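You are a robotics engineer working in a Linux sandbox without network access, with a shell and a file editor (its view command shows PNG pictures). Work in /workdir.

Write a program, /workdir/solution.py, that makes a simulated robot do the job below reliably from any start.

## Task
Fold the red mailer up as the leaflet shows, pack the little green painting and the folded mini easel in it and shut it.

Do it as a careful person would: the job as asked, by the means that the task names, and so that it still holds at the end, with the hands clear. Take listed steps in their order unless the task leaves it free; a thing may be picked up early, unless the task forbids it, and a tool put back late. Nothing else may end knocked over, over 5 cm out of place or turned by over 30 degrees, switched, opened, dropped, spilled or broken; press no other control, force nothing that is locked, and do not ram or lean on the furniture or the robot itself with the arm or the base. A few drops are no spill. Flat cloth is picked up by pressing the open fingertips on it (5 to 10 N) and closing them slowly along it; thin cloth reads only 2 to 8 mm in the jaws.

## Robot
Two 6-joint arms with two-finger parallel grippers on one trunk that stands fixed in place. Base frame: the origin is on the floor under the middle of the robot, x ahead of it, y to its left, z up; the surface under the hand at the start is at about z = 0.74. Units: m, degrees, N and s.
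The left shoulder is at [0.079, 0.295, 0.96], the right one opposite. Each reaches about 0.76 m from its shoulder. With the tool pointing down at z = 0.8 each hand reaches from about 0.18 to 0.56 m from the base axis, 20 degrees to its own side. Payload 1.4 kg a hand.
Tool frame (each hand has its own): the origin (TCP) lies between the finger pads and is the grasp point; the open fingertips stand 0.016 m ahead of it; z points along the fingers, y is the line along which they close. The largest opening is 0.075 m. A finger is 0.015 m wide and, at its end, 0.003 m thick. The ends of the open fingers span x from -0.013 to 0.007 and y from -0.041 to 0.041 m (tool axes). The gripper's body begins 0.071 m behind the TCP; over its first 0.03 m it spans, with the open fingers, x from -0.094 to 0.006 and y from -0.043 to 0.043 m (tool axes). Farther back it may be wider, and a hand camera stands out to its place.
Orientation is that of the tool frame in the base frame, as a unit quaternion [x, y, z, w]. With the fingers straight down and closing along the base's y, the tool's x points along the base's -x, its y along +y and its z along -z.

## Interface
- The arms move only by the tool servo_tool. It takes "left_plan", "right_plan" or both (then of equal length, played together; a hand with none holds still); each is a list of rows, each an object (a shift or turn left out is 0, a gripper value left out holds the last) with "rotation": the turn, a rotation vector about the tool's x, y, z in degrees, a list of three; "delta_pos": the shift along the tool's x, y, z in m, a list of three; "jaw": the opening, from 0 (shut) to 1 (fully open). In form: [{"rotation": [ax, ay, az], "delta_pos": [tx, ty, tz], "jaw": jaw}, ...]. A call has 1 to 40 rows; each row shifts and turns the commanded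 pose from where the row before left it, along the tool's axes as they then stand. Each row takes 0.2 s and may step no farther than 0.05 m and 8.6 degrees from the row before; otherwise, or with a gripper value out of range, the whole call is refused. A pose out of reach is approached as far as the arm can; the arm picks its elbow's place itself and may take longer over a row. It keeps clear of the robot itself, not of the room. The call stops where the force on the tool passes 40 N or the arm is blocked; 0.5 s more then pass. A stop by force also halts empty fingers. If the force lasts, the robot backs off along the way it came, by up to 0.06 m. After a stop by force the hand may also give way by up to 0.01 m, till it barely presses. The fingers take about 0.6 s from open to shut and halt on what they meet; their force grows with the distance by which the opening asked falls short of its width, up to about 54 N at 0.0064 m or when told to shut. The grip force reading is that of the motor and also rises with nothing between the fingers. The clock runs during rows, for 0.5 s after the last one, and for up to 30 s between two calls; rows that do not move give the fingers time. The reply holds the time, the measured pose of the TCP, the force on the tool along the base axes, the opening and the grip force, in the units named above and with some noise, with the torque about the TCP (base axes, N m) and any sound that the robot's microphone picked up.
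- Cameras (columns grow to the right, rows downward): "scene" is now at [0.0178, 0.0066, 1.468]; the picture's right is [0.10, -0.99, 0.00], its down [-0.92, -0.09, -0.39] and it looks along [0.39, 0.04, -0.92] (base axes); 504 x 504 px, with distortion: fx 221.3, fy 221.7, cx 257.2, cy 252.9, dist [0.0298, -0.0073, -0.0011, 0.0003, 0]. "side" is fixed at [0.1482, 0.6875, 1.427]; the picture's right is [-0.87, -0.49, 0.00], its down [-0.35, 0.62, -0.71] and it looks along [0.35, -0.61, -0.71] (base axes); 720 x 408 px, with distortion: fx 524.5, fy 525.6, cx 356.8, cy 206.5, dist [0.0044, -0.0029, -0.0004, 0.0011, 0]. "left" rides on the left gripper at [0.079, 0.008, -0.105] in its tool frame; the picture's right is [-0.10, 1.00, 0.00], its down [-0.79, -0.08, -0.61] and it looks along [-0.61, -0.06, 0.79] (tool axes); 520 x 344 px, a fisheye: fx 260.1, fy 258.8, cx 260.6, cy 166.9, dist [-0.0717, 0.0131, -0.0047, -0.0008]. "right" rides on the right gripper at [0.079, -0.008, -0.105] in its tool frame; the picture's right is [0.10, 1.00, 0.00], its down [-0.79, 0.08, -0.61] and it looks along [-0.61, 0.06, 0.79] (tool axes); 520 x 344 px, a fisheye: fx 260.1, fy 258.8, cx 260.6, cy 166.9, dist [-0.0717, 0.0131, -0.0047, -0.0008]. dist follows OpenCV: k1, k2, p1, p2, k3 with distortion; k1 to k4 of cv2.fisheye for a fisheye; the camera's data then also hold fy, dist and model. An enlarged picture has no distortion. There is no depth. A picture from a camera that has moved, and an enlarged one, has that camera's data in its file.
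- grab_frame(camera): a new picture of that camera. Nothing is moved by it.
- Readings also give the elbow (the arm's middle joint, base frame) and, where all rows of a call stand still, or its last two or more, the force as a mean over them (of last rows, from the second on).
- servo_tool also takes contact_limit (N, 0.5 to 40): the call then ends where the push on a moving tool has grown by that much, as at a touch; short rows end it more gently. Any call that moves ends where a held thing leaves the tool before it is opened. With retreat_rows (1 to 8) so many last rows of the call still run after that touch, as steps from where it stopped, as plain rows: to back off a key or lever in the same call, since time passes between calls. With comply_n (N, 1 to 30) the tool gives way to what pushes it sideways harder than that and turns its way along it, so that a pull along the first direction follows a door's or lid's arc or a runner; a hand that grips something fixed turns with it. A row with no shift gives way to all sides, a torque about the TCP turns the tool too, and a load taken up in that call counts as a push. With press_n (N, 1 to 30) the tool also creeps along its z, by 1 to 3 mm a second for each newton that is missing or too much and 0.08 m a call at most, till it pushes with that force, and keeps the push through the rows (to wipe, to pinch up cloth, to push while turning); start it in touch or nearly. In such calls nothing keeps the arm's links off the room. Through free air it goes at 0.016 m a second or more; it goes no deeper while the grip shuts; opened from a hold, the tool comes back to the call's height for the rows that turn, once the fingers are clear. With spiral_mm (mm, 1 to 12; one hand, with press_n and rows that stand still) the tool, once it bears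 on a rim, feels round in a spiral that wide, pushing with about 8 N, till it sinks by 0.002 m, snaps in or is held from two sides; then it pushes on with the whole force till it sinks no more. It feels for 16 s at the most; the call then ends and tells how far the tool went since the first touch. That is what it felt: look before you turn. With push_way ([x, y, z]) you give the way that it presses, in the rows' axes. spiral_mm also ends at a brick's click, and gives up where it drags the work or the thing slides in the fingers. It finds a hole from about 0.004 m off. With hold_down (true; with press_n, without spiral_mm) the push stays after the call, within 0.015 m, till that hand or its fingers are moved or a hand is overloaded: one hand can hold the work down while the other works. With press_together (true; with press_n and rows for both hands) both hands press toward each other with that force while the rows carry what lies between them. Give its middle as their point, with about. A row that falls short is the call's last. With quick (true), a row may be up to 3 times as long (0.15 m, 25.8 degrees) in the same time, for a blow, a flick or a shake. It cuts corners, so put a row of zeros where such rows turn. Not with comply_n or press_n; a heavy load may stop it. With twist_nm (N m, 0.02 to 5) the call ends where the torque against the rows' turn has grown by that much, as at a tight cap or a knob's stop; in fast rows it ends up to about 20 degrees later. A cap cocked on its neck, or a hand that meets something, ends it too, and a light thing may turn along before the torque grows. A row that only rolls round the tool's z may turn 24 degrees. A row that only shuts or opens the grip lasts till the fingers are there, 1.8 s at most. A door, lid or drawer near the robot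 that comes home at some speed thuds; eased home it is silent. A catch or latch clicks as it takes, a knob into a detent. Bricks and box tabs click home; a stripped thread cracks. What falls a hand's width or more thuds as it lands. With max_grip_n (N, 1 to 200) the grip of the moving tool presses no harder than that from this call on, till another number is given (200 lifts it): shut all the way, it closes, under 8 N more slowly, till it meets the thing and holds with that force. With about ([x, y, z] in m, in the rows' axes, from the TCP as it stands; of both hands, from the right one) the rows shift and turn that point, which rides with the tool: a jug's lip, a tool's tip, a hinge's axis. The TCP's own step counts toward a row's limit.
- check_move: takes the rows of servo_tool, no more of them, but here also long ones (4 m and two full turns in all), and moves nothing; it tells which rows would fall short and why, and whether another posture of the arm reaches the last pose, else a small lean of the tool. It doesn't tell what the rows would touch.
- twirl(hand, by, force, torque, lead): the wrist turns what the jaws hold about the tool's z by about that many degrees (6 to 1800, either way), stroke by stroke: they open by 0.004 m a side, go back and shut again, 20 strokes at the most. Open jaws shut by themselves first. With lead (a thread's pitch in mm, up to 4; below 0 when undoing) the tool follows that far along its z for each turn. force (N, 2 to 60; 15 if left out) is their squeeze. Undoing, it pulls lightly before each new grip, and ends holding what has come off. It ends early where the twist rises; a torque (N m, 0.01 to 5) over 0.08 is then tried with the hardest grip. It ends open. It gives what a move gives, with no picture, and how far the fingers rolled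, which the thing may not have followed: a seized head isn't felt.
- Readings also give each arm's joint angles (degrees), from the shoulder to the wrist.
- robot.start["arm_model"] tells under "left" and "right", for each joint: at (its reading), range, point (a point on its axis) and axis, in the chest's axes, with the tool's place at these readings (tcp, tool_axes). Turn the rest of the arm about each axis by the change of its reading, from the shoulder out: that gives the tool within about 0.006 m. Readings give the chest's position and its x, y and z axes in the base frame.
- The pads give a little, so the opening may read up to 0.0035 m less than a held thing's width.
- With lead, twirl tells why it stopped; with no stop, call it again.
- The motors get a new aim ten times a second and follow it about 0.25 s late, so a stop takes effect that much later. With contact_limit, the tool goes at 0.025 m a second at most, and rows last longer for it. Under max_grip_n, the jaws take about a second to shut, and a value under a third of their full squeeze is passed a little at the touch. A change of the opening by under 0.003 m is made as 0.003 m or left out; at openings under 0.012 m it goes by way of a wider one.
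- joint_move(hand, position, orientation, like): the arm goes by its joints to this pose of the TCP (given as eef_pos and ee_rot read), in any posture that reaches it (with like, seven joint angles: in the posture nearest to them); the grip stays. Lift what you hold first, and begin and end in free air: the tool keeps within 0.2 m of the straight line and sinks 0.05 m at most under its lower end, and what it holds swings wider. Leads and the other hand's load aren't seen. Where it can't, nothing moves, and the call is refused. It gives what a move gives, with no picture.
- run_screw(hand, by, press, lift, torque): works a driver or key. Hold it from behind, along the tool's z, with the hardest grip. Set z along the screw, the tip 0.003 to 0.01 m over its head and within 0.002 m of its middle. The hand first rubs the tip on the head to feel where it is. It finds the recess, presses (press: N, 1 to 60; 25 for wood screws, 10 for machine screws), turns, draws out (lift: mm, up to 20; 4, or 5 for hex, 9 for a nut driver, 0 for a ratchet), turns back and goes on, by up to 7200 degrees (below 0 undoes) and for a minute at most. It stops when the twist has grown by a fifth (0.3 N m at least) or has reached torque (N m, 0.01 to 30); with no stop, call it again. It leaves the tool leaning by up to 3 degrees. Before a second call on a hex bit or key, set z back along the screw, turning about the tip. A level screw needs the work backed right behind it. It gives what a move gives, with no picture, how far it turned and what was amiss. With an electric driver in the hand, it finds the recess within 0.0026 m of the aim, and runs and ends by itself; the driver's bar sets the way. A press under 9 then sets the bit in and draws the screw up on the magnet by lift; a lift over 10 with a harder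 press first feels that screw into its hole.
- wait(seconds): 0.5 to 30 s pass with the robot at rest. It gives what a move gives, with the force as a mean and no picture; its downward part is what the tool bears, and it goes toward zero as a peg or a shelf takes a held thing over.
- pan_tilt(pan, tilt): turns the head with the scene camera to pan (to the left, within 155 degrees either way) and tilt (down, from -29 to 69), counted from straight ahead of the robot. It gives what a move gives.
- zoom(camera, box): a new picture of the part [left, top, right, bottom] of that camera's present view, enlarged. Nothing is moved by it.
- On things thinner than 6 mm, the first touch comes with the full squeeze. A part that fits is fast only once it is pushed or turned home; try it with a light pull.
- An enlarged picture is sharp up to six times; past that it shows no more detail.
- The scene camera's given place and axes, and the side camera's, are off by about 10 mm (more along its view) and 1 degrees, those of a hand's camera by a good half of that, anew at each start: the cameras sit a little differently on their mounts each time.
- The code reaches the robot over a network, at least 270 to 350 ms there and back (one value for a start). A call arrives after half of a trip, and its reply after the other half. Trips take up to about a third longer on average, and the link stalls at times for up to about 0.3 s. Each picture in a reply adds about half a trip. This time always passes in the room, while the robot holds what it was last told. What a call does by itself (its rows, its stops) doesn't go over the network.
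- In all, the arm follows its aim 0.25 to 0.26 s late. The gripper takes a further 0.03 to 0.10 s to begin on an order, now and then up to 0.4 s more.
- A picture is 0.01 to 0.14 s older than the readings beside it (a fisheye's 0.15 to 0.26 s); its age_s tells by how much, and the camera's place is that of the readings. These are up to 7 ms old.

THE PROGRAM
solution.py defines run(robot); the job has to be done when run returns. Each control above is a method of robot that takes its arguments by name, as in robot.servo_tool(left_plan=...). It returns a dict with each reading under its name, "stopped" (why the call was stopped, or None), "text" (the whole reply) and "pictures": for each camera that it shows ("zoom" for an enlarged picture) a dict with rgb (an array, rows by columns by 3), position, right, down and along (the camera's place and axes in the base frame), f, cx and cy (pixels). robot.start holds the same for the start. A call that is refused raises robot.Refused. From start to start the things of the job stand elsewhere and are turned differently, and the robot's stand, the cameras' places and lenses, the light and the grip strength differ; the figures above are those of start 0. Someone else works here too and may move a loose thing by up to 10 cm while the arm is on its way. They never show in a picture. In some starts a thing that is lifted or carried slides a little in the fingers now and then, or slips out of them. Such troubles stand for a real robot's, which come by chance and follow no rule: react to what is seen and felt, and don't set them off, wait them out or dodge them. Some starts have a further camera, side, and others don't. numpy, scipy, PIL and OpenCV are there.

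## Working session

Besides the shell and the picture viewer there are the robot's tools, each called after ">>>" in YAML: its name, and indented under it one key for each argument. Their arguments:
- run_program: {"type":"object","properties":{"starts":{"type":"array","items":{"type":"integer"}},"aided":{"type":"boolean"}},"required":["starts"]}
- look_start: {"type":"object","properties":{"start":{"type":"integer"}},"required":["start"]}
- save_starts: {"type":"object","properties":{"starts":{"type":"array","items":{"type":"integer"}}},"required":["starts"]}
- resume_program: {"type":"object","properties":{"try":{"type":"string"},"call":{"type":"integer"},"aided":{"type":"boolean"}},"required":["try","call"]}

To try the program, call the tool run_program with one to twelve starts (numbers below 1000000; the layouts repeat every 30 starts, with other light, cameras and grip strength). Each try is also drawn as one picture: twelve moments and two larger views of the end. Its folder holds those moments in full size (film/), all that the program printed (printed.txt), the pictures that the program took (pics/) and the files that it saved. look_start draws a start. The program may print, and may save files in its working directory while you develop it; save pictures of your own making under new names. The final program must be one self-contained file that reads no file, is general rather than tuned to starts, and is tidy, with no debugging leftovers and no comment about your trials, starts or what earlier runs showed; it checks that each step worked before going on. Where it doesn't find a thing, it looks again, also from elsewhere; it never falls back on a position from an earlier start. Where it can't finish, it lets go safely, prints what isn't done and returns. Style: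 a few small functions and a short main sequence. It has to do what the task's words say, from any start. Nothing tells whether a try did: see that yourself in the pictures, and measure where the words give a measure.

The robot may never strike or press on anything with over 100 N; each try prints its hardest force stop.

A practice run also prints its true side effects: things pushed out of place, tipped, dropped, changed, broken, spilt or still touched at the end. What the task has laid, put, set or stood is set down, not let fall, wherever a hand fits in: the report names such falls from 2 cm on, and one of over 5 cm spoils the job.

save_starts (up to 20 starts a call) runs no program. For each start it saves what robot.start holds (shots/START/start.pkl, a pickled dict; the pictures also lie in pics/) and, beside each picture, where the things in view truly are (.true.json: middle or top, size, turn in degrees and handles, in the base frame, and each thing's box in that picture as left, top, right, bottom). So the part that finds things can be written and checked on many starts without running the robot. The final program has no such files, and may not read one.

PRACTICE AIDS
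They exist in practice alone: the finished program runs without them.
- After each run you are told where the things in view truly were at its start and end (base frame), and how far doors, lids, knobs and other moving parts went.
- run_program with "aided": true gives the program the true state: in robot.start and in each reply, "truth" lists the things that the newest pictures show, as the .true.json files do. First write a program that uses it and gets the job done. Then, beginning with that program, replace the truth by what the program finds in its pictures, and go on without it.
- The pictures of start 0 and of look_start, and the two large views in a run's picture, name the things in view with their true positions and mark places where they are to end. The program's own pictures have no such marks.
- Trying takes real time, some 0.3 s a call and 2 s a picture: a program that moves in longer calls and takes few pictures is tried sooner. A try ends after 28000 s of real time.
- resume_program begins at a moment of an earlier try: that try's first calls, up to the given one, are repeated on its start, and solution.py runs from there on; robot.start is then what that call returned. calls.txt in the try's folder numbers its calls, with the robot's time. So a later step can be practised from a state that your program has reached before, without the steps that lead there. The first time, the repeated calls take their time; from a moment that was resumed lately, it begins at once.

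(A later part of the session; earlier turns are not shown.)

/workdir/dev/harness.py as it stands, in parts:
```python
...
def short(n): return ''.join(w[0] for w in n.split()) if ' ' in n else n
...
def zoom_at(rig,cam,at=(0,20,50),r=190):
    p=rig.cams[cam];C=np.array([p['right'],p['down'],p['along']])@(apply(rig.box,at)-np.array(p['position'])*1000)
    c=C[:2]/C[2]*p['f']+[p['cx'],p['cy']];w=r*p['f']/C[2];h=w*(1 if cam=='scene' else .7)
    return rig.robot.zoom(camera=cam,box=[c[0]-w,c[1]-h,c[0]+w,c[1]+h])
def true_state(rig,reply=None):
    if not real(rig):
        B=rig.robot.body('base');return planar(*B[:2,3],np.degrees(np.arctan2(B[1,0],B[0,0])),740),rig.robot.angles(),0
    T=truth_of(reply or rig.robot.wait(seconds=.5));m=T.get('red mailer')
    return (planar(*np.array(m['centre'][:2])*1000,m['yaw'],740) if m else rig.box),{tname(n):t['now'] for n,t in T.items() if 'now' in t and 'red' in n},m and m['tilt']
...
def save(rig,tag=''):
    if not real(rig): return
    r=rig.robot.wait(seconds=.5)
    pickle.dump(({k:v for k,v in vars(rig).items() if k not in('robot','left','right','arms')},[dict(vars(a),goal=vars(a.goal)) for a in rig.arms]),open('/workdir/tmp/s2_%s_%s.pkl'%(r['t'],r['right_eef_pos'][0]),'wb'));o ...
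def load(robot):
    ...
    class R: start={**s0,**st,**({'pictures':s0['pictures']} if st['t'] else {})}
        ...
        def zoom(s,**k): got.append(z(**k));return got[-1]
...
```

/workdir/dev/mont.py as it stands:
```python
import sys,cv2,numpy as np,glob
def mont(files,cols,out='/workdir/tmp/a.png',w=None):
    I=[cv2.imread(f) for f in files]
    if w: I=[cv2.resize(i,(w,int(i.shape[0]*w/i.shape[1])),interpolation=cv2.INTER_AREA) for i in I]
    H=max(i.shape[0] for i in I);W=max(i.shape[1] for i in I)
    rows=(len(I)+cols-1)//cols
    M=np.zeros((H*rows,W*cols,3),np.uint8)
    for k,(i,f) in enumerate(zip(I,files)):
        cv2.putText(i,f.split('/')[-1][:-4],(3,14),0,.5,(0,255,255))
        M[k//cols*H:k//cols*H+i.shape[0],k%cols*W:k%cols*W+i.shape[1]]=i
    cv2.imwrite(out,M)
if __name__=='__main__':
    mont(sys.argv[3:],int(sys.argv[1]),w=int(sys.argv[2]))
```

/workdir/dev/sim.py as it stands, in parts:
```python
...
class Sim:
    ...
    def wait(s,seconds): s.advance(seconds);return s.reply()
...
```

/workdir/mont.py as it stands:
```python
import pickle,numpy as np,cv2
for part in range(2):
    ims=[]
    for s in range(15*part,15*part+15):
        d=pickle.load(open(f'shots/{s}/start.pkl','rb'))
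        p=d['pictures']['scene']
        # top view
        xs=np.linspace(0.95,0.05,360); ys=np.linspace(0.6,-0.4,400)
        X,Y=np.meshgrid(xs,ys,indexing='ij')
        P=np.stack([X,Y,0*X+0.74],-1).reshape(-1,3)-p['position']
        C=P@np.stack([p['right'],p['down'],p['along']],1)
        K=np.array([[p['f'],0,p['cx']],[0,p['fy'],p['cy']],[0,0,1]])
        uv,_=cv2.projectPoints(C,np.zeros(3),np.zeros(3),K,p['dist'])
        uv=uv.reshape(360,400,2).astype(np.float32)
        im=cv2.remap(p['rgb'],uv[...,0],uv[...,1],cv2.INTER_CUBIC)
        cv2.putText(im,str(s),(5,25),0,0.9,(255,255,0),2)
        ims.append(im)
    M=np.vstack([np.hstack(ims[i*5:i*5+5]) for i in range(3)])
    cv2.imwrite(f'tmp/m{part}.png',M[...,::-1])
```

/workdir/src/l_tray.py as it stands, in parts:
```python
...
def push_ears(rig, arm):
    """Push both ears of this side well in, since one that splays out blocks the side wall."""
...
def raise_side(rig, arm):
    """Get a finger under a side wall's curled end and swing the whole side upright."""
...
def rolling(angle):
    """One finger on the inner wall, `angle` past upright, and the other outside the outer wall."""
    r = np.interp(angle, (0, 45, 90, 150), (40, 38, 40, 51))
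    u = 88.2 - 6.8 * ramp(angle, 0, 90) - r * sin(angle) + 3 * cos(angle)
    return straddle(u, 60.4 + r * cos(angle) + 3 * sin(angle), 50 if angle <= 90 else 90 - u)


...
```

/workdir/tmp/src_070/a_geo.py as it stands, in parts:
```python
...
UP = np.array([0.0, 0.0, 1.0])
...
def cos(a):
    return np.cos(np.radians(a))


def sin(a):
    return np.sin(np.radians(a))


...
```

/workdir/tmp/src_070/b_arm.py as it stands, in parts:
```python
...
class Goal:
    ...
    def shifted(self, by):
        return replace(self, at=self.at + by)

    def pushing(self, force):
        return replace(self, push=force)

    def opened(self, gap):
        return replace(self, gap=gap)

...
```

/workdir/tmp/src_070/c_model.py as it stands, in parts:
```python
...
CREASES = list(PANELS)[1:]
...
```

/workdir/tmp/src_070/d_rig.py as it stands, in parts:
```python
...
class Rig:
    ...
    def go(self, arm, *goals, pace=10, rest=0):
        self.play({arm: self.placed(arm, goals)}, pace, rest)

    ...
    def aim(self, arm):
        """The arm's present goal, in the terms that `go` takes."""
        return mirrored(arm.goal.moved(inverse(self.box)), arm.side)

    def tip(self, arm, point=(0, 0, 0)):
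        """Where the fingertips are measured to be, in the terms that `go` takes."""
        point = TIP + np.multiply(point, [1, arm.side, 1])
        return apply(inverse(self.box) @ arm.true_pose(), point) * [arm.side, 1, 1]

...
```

>>> resume_program:
  try: "070_start5"
  call: 275
  aided: true

```text
start 5: the program ran to its end; ended at 676 s after 17 calls; force stops 1, the hardest at 54 N; side effects: mailer right inner is still touched; mailer left back ear is still touched; picture: runs/083_start5/film.png
truly, at the start (base frame, m): red mailer middle [0.384, 0.215, 0.741], turned -75.0 degrees; little green painting middle [0.294, -0.011, 0.748], turned -44.0 degrees; red mailer inside top [0.388, 0.216, 0.743], turned -75.0 degrees; folded mini easel middle [0.467, -0.094, 0.749], turned -11.0 degrees; red mailer front wall middle [0.302, 0.192, 0.741], turned to 0.0 degrees (shut 90.0, open 0.0); red mailer left front ear middle [0.274, 0.299, 0.741], turned to -0.0 degrees (shut 90.0, open 0.0); red mailer left outer wall middle [0.353, 0.329, 0.741], turned to -0.0 degrees (shut 90.0, open 0.0); red mailer right front ear middle [0.332, 0.087, 0.741], turned to -0.0 degrees (shut 90.0, open 0.0); red mailer left wall top middle [0.344, 0.361, 0.741], turned to 0.0 degrees (shut 90.0, open 0.0); red mailer back wall middle [0.468, 0.238, 0.741], turned to -0.0 degrees (shut 90.0, open 0.0); red mailer right outer wall middle [0.416, 0.101, 0.741], turned to -0.0 degrees (shut 90.0, open 0.0); red mailer left back ear middle [0.437, 0.344, 0.741], turned to 0.0 degrees (shut 90.0, open 0.0); red mailer left inner wall middle [0.336, 0.392, 0.741], turned to 0.0 degrees (shut 90.0, open 0.0); red mailer right wall top middle [0.424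, 0.07, 0.741], turned to 0.0 degrees (shut 90.0, open 0.0); red mailer right back ear middle [0.495, 0.132, 0.741], turned to 0.0 degrees (shut 90.0, open 0.0); poured clock face middle [0.565, -0.585, 0.788], turned -90.0 degrees
truly, at the end (base frame, m): red mailer middle [0.419, 0.009, 0.741], turned -90.0 degrees; little green painting middle [0.41, -0.409, 0.748], turned -108.0 degrees; red mailer inside top [0.423, 0.009, 0.743], turned -90.0 degrees; folded mini easel middle [0.401, -0.309, 0.749], turned -97.0 degrees; red mailer right wall top middle [0.42, -0.077, 0.804], turned to 12.5 degrees (shut 90.0, open 0.0); red mailer right inner wall middle [0.419, -0.048, 0.802], turned to 85.7 degrees (shut 90.0, open 0.0); red mailer left back ear middle [0.45, 0.091, 0.77], turned to 97.4 degrees (shut 90.0, open 0.0); red mailer right outer wall middle [0.42, -0.079, 0.771], turned to 90.9 degrees (shut 90.0, open 0.0); red mailer right front ear middle [0.367, -0.075, 0.779], turned to 91.8 degrees (shut 90.0, open 0.0); red mailer left front ear middle [0.366, 0.098, 0.779], turned to 79.7 degrees (shut 90.0, open 0.0); red mailer right back ear middle [0.452, -0.068, 0.77], turned to 106.1 degrees (shut 90.0, open 0.0); red mailer left outer wall middle [0.418, 0.127, 0.742], turned to 0.9 degrees (shut 90.0, open 0.0); red mailer right lid wing middle [0.478, -0.089, 0.856], turned to 0.1 degrees (shut 90.0, open 0.0); red mailer left lid wing middle [0.477, 0.108, 0.856], turned to -1.5 degrees (shut 90.0, open 0.0); red mailer back wall middle [0.476, 0.01, 0.771], turned to 89.8 degrees (shut 90.0, open 0.0); red mailer left wall top middle [0.418, 0.16, 0.743], turned to 2.1 degrees (shut 90.0, open 0.0)
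truly, parts that move: red mailer front wall turns from 90 (shut) to 0 (open) degrees: 0 at the start, 0 to 88.7 on the way, 87.1 at the end; red mailer left front ear turns from 90 (shut) to 0 (open) degrees: -0 at the start, -0 to 96.5 on the way, 79.7 at the end; red mailer left outer wall turns from 90 (shut) to 0 (open) degrees: -0 at the start, -0 to 1.6 on the way, 0.9 at the end; red mailer right front ear turns from 90 (shut) to 0 (open) degrees: -0 at the start, -0 to 138.5 on the way, 91.8 at the end; red mailer left wall top turns from 90 (shut) to 0 (open) degrees: 0 at the start, 0 to 2.1 on the way, 2.1 at the end; red mailer back wall turns from 90 (shut) to 0 (open) degrees: -0 at the start, -0 to 91.9 on the way, 89.8 at the end; red mailer right outer wall turns from 90 (shut) to 0 (open) degrees: -0 at the start, -0 to 91.1 on the way, 90.9 at the end; red mailer left back ear turns from 90 (shut) to 0 (open) degrees: 0 at the start, 0 to 97.4 on the way, 97.4 at the end
eased | box 0 0 y0 t0 | front=87 back=90 lid=-2 rfe=75 rbe=91 lfe=96 lbe=91 lt=2 li=10 | R[0 1 0] f[ 0 -2 -1] g12.6 L[ 2  0 -6] f[ 2  0 20] g64.3
pushed | box 0 0 y0 t0 | rfe=90 rt=2 | R[-1  4 -1] f[-1  1 -1] g52.5 L[ 2  0 -6] f[ 1  0 17] g64.3
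up | box -1 -1 y-1 t0 | ro=81 rt=7 ri=17 lfe=80 lbe=96 | R[-4  0  0] f[ 0 -1 -2] g50.3 L[ 2  1 -7] f[ 0 -2 17] g64.3
60* | box -1 -1 y-1 t0 | rfe=94 ro=90 rt=30 ri=33 | R[5 2 1] f[ 4 -2  3] g50.3 L[ 2  1 -7] f[ 0 -2 16] g64.3
105* | box -1 -1 y-1 t0 | rfe=92 rbe=110 rt=11 ri=84 | R[15 -1  9] f[ 7 -7 31] g49.6 L[ 2  2 -7] f[-2 -2 16] g64.4
   >> stopped in row 3 (right hand): the force on the tool passed its limit at 54 N (the readings are from after the stop); the commanded pose is now the measured one
FAILED stopped in row 3 (right hand): the force on the tool passed its limit at 54 N (the readings are from after the stop); the commanded pose is now the measured one
```

```bash
cd /workdir; ls runs/083*/pics/*.png runs/083*/film | tr '\n' ' '; python3 dev/mont.py 2 640 $(ls runs/083*/pics/*right.png | tail -3) $(ls runs/083*/film/* | tail -1)
```

```text
runs/083_start5/pics/324_zoom.png runs/083_start5/pics/329_right.png runs/083_start5/pics/334_right.png runs/083_start5/pics/336_right.png runs/083_start5/pics/339_right.png  runs/083_start5/film: 00_639s.png 01_639s.png 02_639s.png 03_673s.png 04_673s.png 05_673s.png 06_673s.png 07_673s.png 08_673s.png 09_676s.png 10_676s.png 11_676s.png 
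```

View /workdir/tmp/a.png

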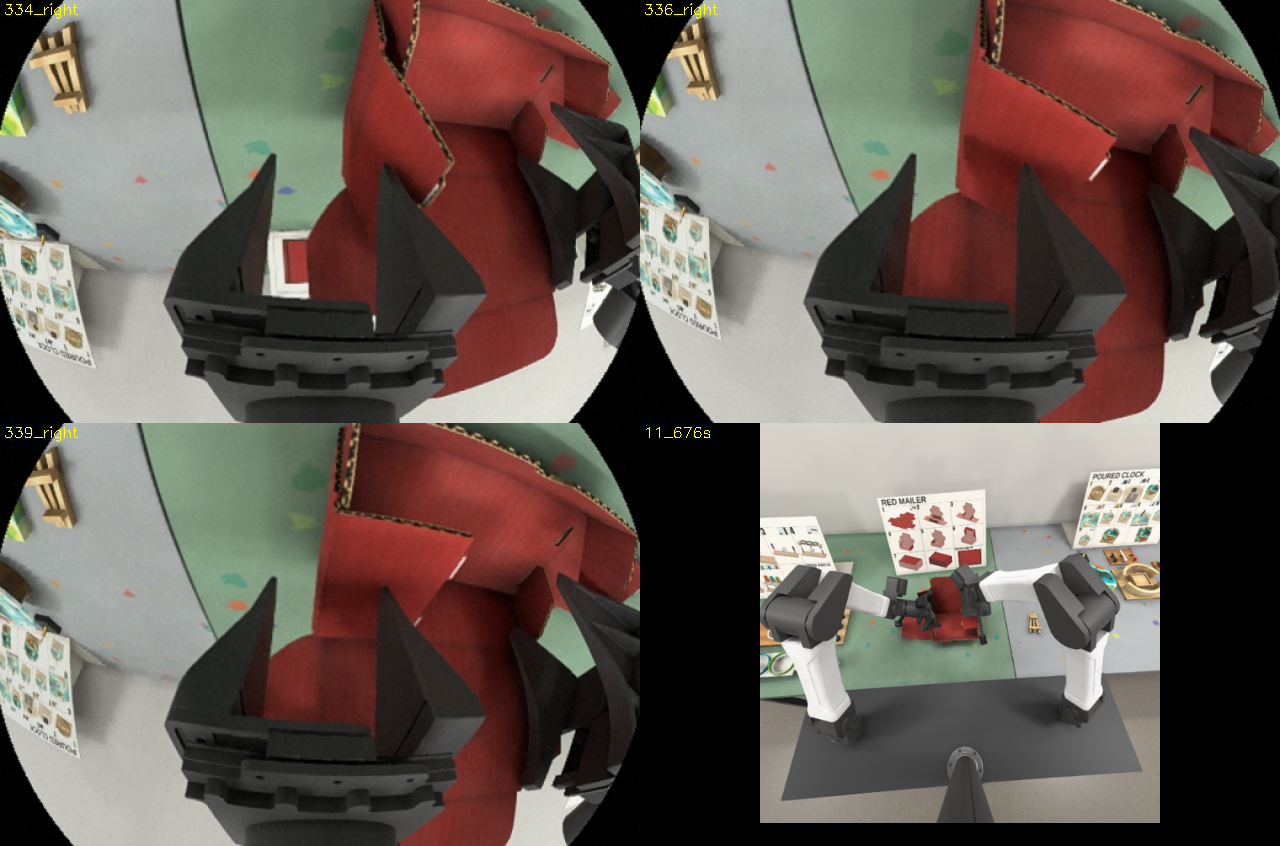

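```bash
cd /workdir; for r in 080 081; do cat runs/${r}*/printed.txt | grep -v SAVED | cut -c1-190; done; grep -E "raise|roll|seat" runs/070_*/printed.txt | grep -v SAVED | cut -c1-200; python3 - <<'E'
from PIL import Image
a=Image.open('/workdir/runs/083_start5/pics/336_right.png').crop((230,0,430,200)).resize((700,700),Image.LANCZOS)
b=Image.open('/workdir/runs/083_start5/pics/339_right.png').crop((230,0,430,200)).resize((700,700),Image.LANCZOS)
import numpy as np
im=np.hstack([np.array(a),np.array(b)]).astype(float);Image.fromarray((255*(im/255)**.6).astype('u1')).save('/workdir/tmp/a.png')
E
```

```text
[ -0.  -3. -26.]
pressed | box -5 3 y1 t0 | front=89 back=92 rfe=75 rbe=91 rt=2 ri=11 lfe=91 lbe=82 lw=-2 lt=2 | R[1 0 0] f[ 0 -1  1] g44.5 L[ 3 -3 -8] f[ 0  0 19] g61.5
k0.70 dz2.9 | box -5 3 y1 t0 | front=88 | R[0 1 1] f[ 1 -2  1] g44.5 L[ 2 -1 -5] f[ 0  4 12] g61.5
k0.55 dz3.7 | box -5 3 y1 t0 | front=87 | R[0 1 1] f[ 1 -1  2] g44.5 L[ 1  0 -4] f[1 1 9] g61.9
k0.40 dz5.1 | box -5 3 y1 t0 | front=86 back=90 lbe=79 | R[-1  3  2] f[ 2 -2  0] g44.5 L[ 2  0 -3] f[-1  3  7] g61.7
k0.30 dz5.5 | box -5 3 y1 t0 | front=85 | R[-2  3  2] f[ 1 -1  1] g44.5 L[ 2  0 -2] f[-1  0  4] g61.9
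k0.20 dz6.6 | box -5 3 y1 t0 | front=84 back=89 lfe=88 lbe=77 | R[-2  3  2] f[ 2 -2  1] g44.5 L[ 1 -1 -1] f[-1  1  2] g61.9
p | box -4 3 y1 t0 | front=51 back=88 rfe=90 lfe=84 lbe=74 | R[0 2 0] f[ 0 -1  7] g2.0 L[-1 -1  0] f[ 1 -3  0] g61.5
 | box 1 -0 y-0 t0 | rfe=90 back=88 front=51 lid=-0 lbe=74 lfe=84 | g 2.0 61.5 f 8 20
90 | box 1 -3 y5 t0 | rbe=95 lfe=93 lbe=117 lo=91 lt=11 li=56 | R[-1  2  0] f[ 2 -2  8] g2.0 L[-2 -5  4] f[11 -7 26] g54.2
105 | box 1 -2 y5 t0 | lbe=118 li=62 | R[1 3 0] f[ 2 -2  5] g2.0 L[ 0 -6  5] f[12 -8 32] g54.4
   >> stopped in row 4 (left hand): the force on the tool passed its limit at 51 N (the readings are from after the stop); the commanded pose is now the measured one
FAILED stopped in row 4 (left hand): the force on the tool passed its limit at 51 N (the readings are from after the stop); the commanded pose is now the measured one
in | box -5 3 y1 t0 | front=87 back=92 lid=-4 rfe=75 rbe=91 lfe=92 lbe=90 lw=-2 lt=2 li=10 | R[0 1 0] f[ 0 -2 -1] g12.6 L[ 4 -4 -9] f[ 4 -1 23] g61.5
pushed | box -3 6 y3 t0 | rfe=90 rbe=95 rt=2 ri=11 lfe=82 | R[ 0  3 -1] f[-1  1 -1] g0.0 L[ 3 -3 -9] f[ 3 -3 21] g61.5
60 | box -4 5 y3 t0 | back=92 rfe=96 rbe=110 rw=-4 ro=91 rt=41 ri=27 lfe=77 lbe=93 | R[-1 -3 -2] f[ 8 -4  8] g54.6 L[ 2  0 -8] f[ 1 -2 20] g61.5
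90 | box -4 5 y3 t0 | rbe=121 rw=-2 rt=35 ri=56 | R[ 4 -4  0] f[13 -6 27] g54.6 L[ 1  3 -4] f[ 0 -1  6] g61.7
105 | box -4 5 y3 t0 | rbe=132 rt=36 | R[ 6 -6  1] f[14 -6 33] g54.4 L[ 1  3 -4] f[-1  0  4] g61.7
   >> stopped in row 6 (right hand): the force on the tool passed its limit at 47 N (the readings are from after the stop); the commanded pose is now the measured one
FAILED stopped in row 6 (right hand): the force on the tool passed its limit at 47 N (the readings are from after the stop); the commanded pose is now the measured one
runs/070_start17/printed.txt:raise_side | box 0 0 y0 t0 | ri=24 rt=12 ro=75 | g 49.8 62.4 f 5 19
runs/070_start17/printed.txt:roll_side | box 0 0 y0 t0 | ro=90 ri=129 rt=41 lfe=86 | g 17.5 62.0 f 2 20
runs/070_start17/printed.txt:seat_side | box 0 0 y0 t0 | ri=65 rt=34 lfe=76 rfe=87 ro=57 | g 4.3 62.0 f 27 20
runs/070_start4/printed.txt:raise_side | box -0 -1 y-1 t0 | ri=26 lfe=76 rt=19 rfe=76 ro=68 | g 49.8 62.6 f 4 18
runs/070_start4/printed.txt:FAILED roll_side stopped in row 12 (right hand): the force on the tool passed its limit at 50 N (the readings are from after the stop); the commanded pose is now the measur
runs/070_start5/printed.txt:raise_side | box 0 0 y-0 t0 | ri=30 rt=20 ro=66 rfe=86 | g 50.3 61.5 f 4 20
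runs/070_start5/printed.txt:roll_side | box -1 0 y-0 t0 | ro=90 ri=113 rfe=90 rt=67 | g 8.3 61.4 f 2 20
runs/070_start5/printed.txt:seat_side | box 0 0 y1 t0 | rt=41 ri=59 lfe=75 rfe=86 ro=82 rw=-3 | g 4.4 61.5 f 26 20
```

View /workdir/tmp/a.png

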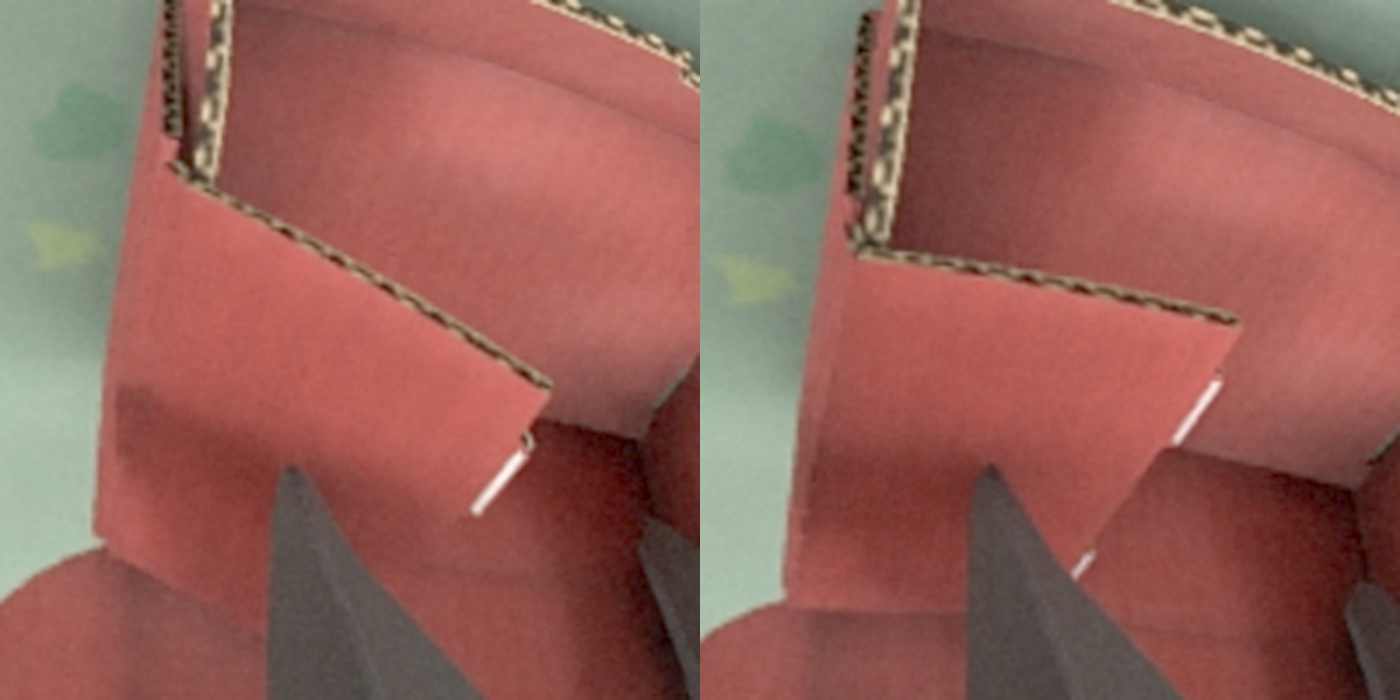

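```bash
cd /workdir; python3 - <<'E'
import json,glob,numpy as np,collections,pickle
D=collections.defaultdict(list)
for f in glob.glob('shots/*/pics/*.true.json'):
    T=json.load(open(f));T=T.get('things',T) if isinstance(T,dict) else T;T={t['name']:t for t in T}
    if 'red mailer' not in T: continue
    c=np.array(T['red mailer']['centre'][:2]);y=np.radians(T['red mailer']['yaw']);R=np.array([[np.cos(y),np.sin(y)],[-np.sin(y),np.cos(y)]])
    for n,t in T.items():
        if 'now' in t and 'red' in n: D[n].append(np.r_[R@(np.array(t['centre'][:2])-c),R@(np.array(t['pivot'][:2])-c)]*1000)
for n,v in sorted(D.items()):
    if 'left' not in n: print(n,len(v),np.mean(v,0).round(1),np.std(v,0).round(1))
print(pickle.load(open('shots/5/start.pkl','rb'))['pictures'].keys())
E
cat > dev/e14.py <<'E'
def fine(rig,tag,cams='right'):
    A={}
    for c in cams.split():
        r=rig.robot.zoom(camera='right',box=[240,30,440,230]) if c=='z' else zoom_at(rig,c,at=(70,30,50),r=90) if c in('scene','side') else rig.robot.grab_frame(camera=c)
        A.update(true_state(rig,r)[1])
    print(tag,' '.join('%s=%.1f'%(short(n),A[n]) for n in CREASES if n in A and n[:4]!='left'),'|',' '.join('%s%s f%s'%(a.name[0].upper(),(rig.tip(a)-rig.aim(a).at).round().astype(int),(rig.box[:3,:3].T@a.force*[a.side,1,1]).round().astype(int)) for a in rig.arms),'M',(rig.box[:3,:3].T@rig.robot.wait(seconds=.5)['right_moment']*1000).round())
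def run(robot):
    rig=load(robot);L,R=rig.left,rig.right
    try:
        g=rig.aim(L).shifted(-4*U);g=g.pushing(g.push*UP*.9).opened(66)
        rig.go(L,g,pace=3,rest=1);push_ears(rig,R);raise_side(rig,R);fine(rig,'up')
        for a in (30,45,60,70,77,84,91,98,105):
            rig.go(R,rolling(a));fine(rig,str(a))
            if R.force[2]>14: break
        fine(rig,'stuck','z left scene'+' side'*('side' in rig.cams))
        rig.go(R,rolling(45),rolling(20));fine(rig,'back off')
        for a in (20,45,60,77,91,105,120):
            rig.go(R,rolling(a).shifted(-20*V));fine(rig,'v-28 '+str(a))
            if R.force[2]>14: break
    except Failed as e: print('FAILED',e)
E
./mk2 dev/e14.py
```

```text
red mailer back wall 104 [-0.1 86.3 -0.1 56.6] [0.6 0.4 0.5 0.4]
red mailer front wall 104 [  0.1 -85.7   0.  -56.5] [0.6 0.4 0.5 0.4]
red mailer lid 16 [ -0.4 170.7  -0.5 115.9] [1.2 0.2 1.  0.1]
red mailer right back ear 80 [109.6  84.7  84.7  87. ] [0.6 0.6 0.7 0.7]
red mailer right front ear 108 [109.7 -84.6  84.9 -86.7] [0.5 0.7 0.6 0.5]
red mailer right inner wall 76 [1.830e+02 0.000e+00 1.539e+02 1.000e-01] [0.3 1.  0.3 0.9]
red mailer right lid wing 20 [ 98.6 171.6  76.8 169. ] [1.2 0.5 1.3 0.6]
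red mailer right outer wall 104 [ 1.179e+02  1.000e-01  8.820e+01 -0.000e+00] [0.4 0.7 0.3 0.7]
red mailer right wall top 92 [1.507e+02 1.000e-01 1.472e+02 0.000e+00] [0.5 0.7 0.3 0.8]
red mailer tuck flap 8 [ -2.2 251.5  -1.7 225. ] [0.  0.  0.2 0.1]
dict_keys(['scene', 'right', 'left', 'side'])
```

>>> resume_program:
  try: "070_start5"
  call: 275
  aided: true

```text
start 5: the program ran to its end; ended at 713 s after 55 calls; force stops 0; side effects: mailer right inner is still touched; mailer left back ear is still touched; picture: runs/084_start5/film.png
truly, at the start (base frame, m): red mailer middle [0.384, 0.215, 0.741], turned -75.0 degrees; little green painting middle [0.294, -0.011, 0.748], turned -44.0 degrees; red mailer inside top [0.388, 0.216, 0.743], turned -75.0 degrees; folded mini easel middle [0.467, -0.094, 0.749], turned -11.0 degrees; red mailer front wall middle [0.302, 0.192, 0.741], turned to 0.0 degrees (shut 90.0, open 0.0); red mailer left front ear middle [0.274, 0.299, 0.741], turned to -0.0 degrees (shut 90.0, open 0.0); red mailer left outer wall middle [0.353, 0.329, 0.741], turned to -0.0 degrees (shut 90.0, open 0.0); red mailer right front ear middle [0.332, 0.087, 0.741], turned to -0.0 degrees (shut 90.0, open 0.0); red mailer left wall top middle [0.344, 0.361, 0.741], turned to 0.0 degrees (shut 90.0, open 0.0); red mailer back wall middle [0.468, 0.238, 0.741], turned to -0.0 degrees (shut 90.0, open 0.0); red mailer right outer wall middle [0.416, 0.101, 0.741], turned to -0.0 degrees (shut 90.0, open 0.0); red mailer left back ear middle [0.437, 0.344, 0.741], turned to 0.0 degrees (shut 90.0, open 0.0); red mailer left inner wall middle [0.336, 0.392, 0.741], turned to 0.0 degrees (shut 90.0, open 0.0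); red mailer right wall top middle [0.424, 0.07, 0.741], turned to 0.0 degrees (shut 90.0, open 0.0); red mailer right back ear middle [0.495, 0.132, 0.741], turned to 0.0 degrees (shut 90.0, open 0.0); poured clock face middle [0.565, -0.585, 0.788], turned -90.0 degrees
truly, at the end (base frame, m): red mailer middle [0.419, 0.01, 0.741], turned -90.0 degrees; little green painting middle [0.41, -0.409, 0.748], turned -108.0 degrees; red mailer inside top [0.423, 0.01, 0.743], turned -90.0 degrees; folded mini easel middle [0.4, -0.305, 0.749], turned -97.0 degrees; red mailer right inner wall middle [0.419, -0.047, 0.804], turned to 83.4 degrees (shut 90.0, open 0.0); red mailer right wall top middle [0.419, -0.077, 0.804], turned to 12.2 degrees (shut 90.0, open 0.0); red mailer left back ear middle [0.451, 0.092, 0.769], turned to 96.0 degrees (shut 90.0, open 0.0); red mailer right front ear middle [0.367, -0.074, 0.779], turned to 92.9 degrees (shut 90.0, open 0.0); red mailer right outer wall middle [0.419, -0.078, 0.771], turned to 90.9 degrees (shut 90.0, open 0.0); red mailer left front ear middle [0.367, 0.1, 0.779], turned to 79.1 degrees (shut 90.0, open 0.0); red mailer left outer wall middle [0.42, 0.128, 0.742], turned to 0.9 degrees (shut 90.0, open 0.0); red mailer right back ear middle [0.451, -0.068, 0.769], turned to 105.6 degrees (shut 90.0, open 0.0); red mailer left lid wing middle [0.476, 0.109, 0.856], turned to -1.4 degrees (shut 90.0, open 0.0); red mailer back wall middle [0.475, 0.01, 0.771], turned to 91.4 degrees (shut 90.0, open 0.0); red mailer right lid wing middle [0.475, -0.089, 0.856], turned to -0.6 degrees (shut 90.0, open 0.0); red mailer left wall top middle [0.42, 0.161, 0.743], turned to 2.1 degrees (shut 90.0, open 0.0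)
truly, parts that move: red mailer front wall turns from 90 (shut) to 0 (open) degrees: 0 at the start, 0 to 88.7 on the way, 87.1 at the end; red mailer left front ear turns from 90 (shut) to 0 (open) degrees: -0 at the start, -0 to 96.5 on the way, 79.1 at the end; red mailer left outer wall turns from 90 (shut) to 0 (open) degrees: -0 at the start, -0 to 1.3 on the way, 0.9 at the end; red mailer right front ear turns from 90 (shut) to 0 (open) degrees: -0 at the start, -0 to 138.2 on the way, 92.9 at the end; red mailer left wall top turns from 90 (shut) to 0 (open) degrees: 0 at the start, 0 to 2.1 on the way, 2.1 at the end; red mailer back wall turns from 90 (shut) to 0 (open) degrees: -0 at the start, -0 to 91.9 on the way, 91.4 at the end; red mailer right outer wall turns from 90 (shut) to 0 (open) degrees: -0 at the start, -0 to 91 on the way, 90.9 at the end; red mailer left back ear turns from 90 (shut) to 0 (open) degrees: 0 at the start, 0 to 96.3 on the way, 96 at the end
up back=90.7 rfe=90.5 rbe=91.0 rw=0.1 ro=81.3 rt=7.0 ri=17.1 | R[-3 -1 -1] f[ 1  0 -2] L[ 2  1 -7] f[ 0 -3 16] M [-10.  10.  30.]
30 back=90.8 rfe=91.2 rbe=91.0 rw=0.1 ro=90.4 rt=10.4 ri=21.8 | R[1 1 0] f[ 2 -3  2] L[ 2  1 -7] f[ 0 -2 17] M [-0. 20. 30.]
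45 back=90.9 rfe=92.1 rbe=91.0 rw=0.1 ro=90.5 rt=17.2 ri=29.6 | R[4 1 0] f[ 1 -1  4] L[ 2  1 -7] f[ 0 -1 15] M [-40.  50.  30.]
60 back=90.9 rfe=93.4 rbe=91.0 rw=0.1 ro=90.5 rt=26.9 ri=37.1 | R[6 2 0] f[ 4 -3  4] L[ 3  1 -7] f[ 1 -2 16] M [30. 10. 10.]
70 back=91.0 rfe=92.7 rbe=91.0 rw=0.1 ro=90.5 rt=22.7 ri=53.6 | R[8 2 1] f[ 5 -3  5] L[ 3  1 -7] f[ 0 -1 16] M [-30. -20.  20.]
77 back=91.0 rfe=92.3 rbe=91.0 rw=0.1 ro=90.5 rt=20.5 ri=65.0 | R[10  1  1] f[ 5 -2  5] L[ 3  1 -7] f[ 1 -2 17] M [-60.  20.  40.]
84 back=91.1 rfe=92.2 rbe=92.8 rw=0.1 ro=90.6 rt=19.0 ri=72.5 | R[10  2  2] f[3 0 8] L[ 3  2 -7] f[ 0 -1 16] M [-120.   89.   40.]
91 back=91.1 rfe=92.2 rbe=103.3 rw=0.1 ro=90.9 rt=16.7 ri=79.8 | R[12  1  4] f[ 5 -2 15] L[ 3  2 -8] f[ 0 -1 15] M [-111.  149.   90.]
stuck back=91.1 rfe=92.2 rbe=104.2 rw=0.1 ro=90.9 rt=18.1 ri=82.2 | R[12  1  4] f[ 5 -2 15] L[ 3  2 -8] f[ 0 -1 15] M [-10.  30. -20.]
back off back=91.2 rfe=87.8 rbe=91.0 rw=0.1 ro=70.2 rt=14.4 ri=54.2 | R[ 2  0 -3] f[-1  2  0] L[ 3  2 -8] f[ 0 -3 17] M [ 10.  60. -60.]
v-28 20 back=91.2 lid=-1.7 rfe=87.8 rw=0.1 ro=69.3 rt=14.0 ri=54.3 | R[ 3  2 -2] f[0 2 0] L[ 3  2 -8] f[ 0 -3 15] M [-40. -30.  50.]
v-28 45 back=91.3 rfe=87.8 rbe=91.0 rw=0.1 ro=78.4 rt=15.4 ri=60.0 | R[ 1  2 -1] f[ 2 -2  1] L[ 3  2 -8] f[-1 -2 16] M [-60.  20.  60.]
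v-28 60 back=91.3 rfe=87.8 rbe=91.0 rw=0.1 ro=82.5 rt=17.0 ri=65.0 | R[ 1  2 -1] f[ 3 -2  2] L[ 3  2 -8] f[-1 -2 17] M [-10.  30. -10.]
v-28 77 back=91.4 rfe=89.1 rbe=91.0 rw=-0.0 ro=87.3 rt=15.3 ri=75.1 | R[1 2 0] f[ 3 -3  4] L[ 3  2 -8] f[ 0 -2 16] M [-20.  30.  30.]
v-28 91 back=91.4 rfe=92.8 rbe=101.5 rw=-0.6 ro=90.8 rt=10.5 ri=83.0 | R[2 1 4] f[ 5 -4 15] L[ 3  2 -8] f[ 0 -1 15] M [-81. 170.  90.]
```

```bash
cd /workdir; ls runs/084*/pics/*zoom.png runs/084*/pics/*left.png; python3 dev/mont.py 2 700 $(ls runs/084*/pics/*zoom.png) runs/084*/pics/*left.png; python3 -c "
from PIL import Image;import numpy as np
im=np.array(Image.open('/workdir/tmp/a.png')).astype(float);Image.fromarray((255*(im/255)**.65).astype('u1')).save('/workdir/tmp/a.png')"
```

```text
runs/084_start5/pics/356_zoom.png
runs/084_start5/pics/357_left.png
runs/084_start5/pics/358_zoom.png
runs/084_start5/pics/359_zoom.png
```

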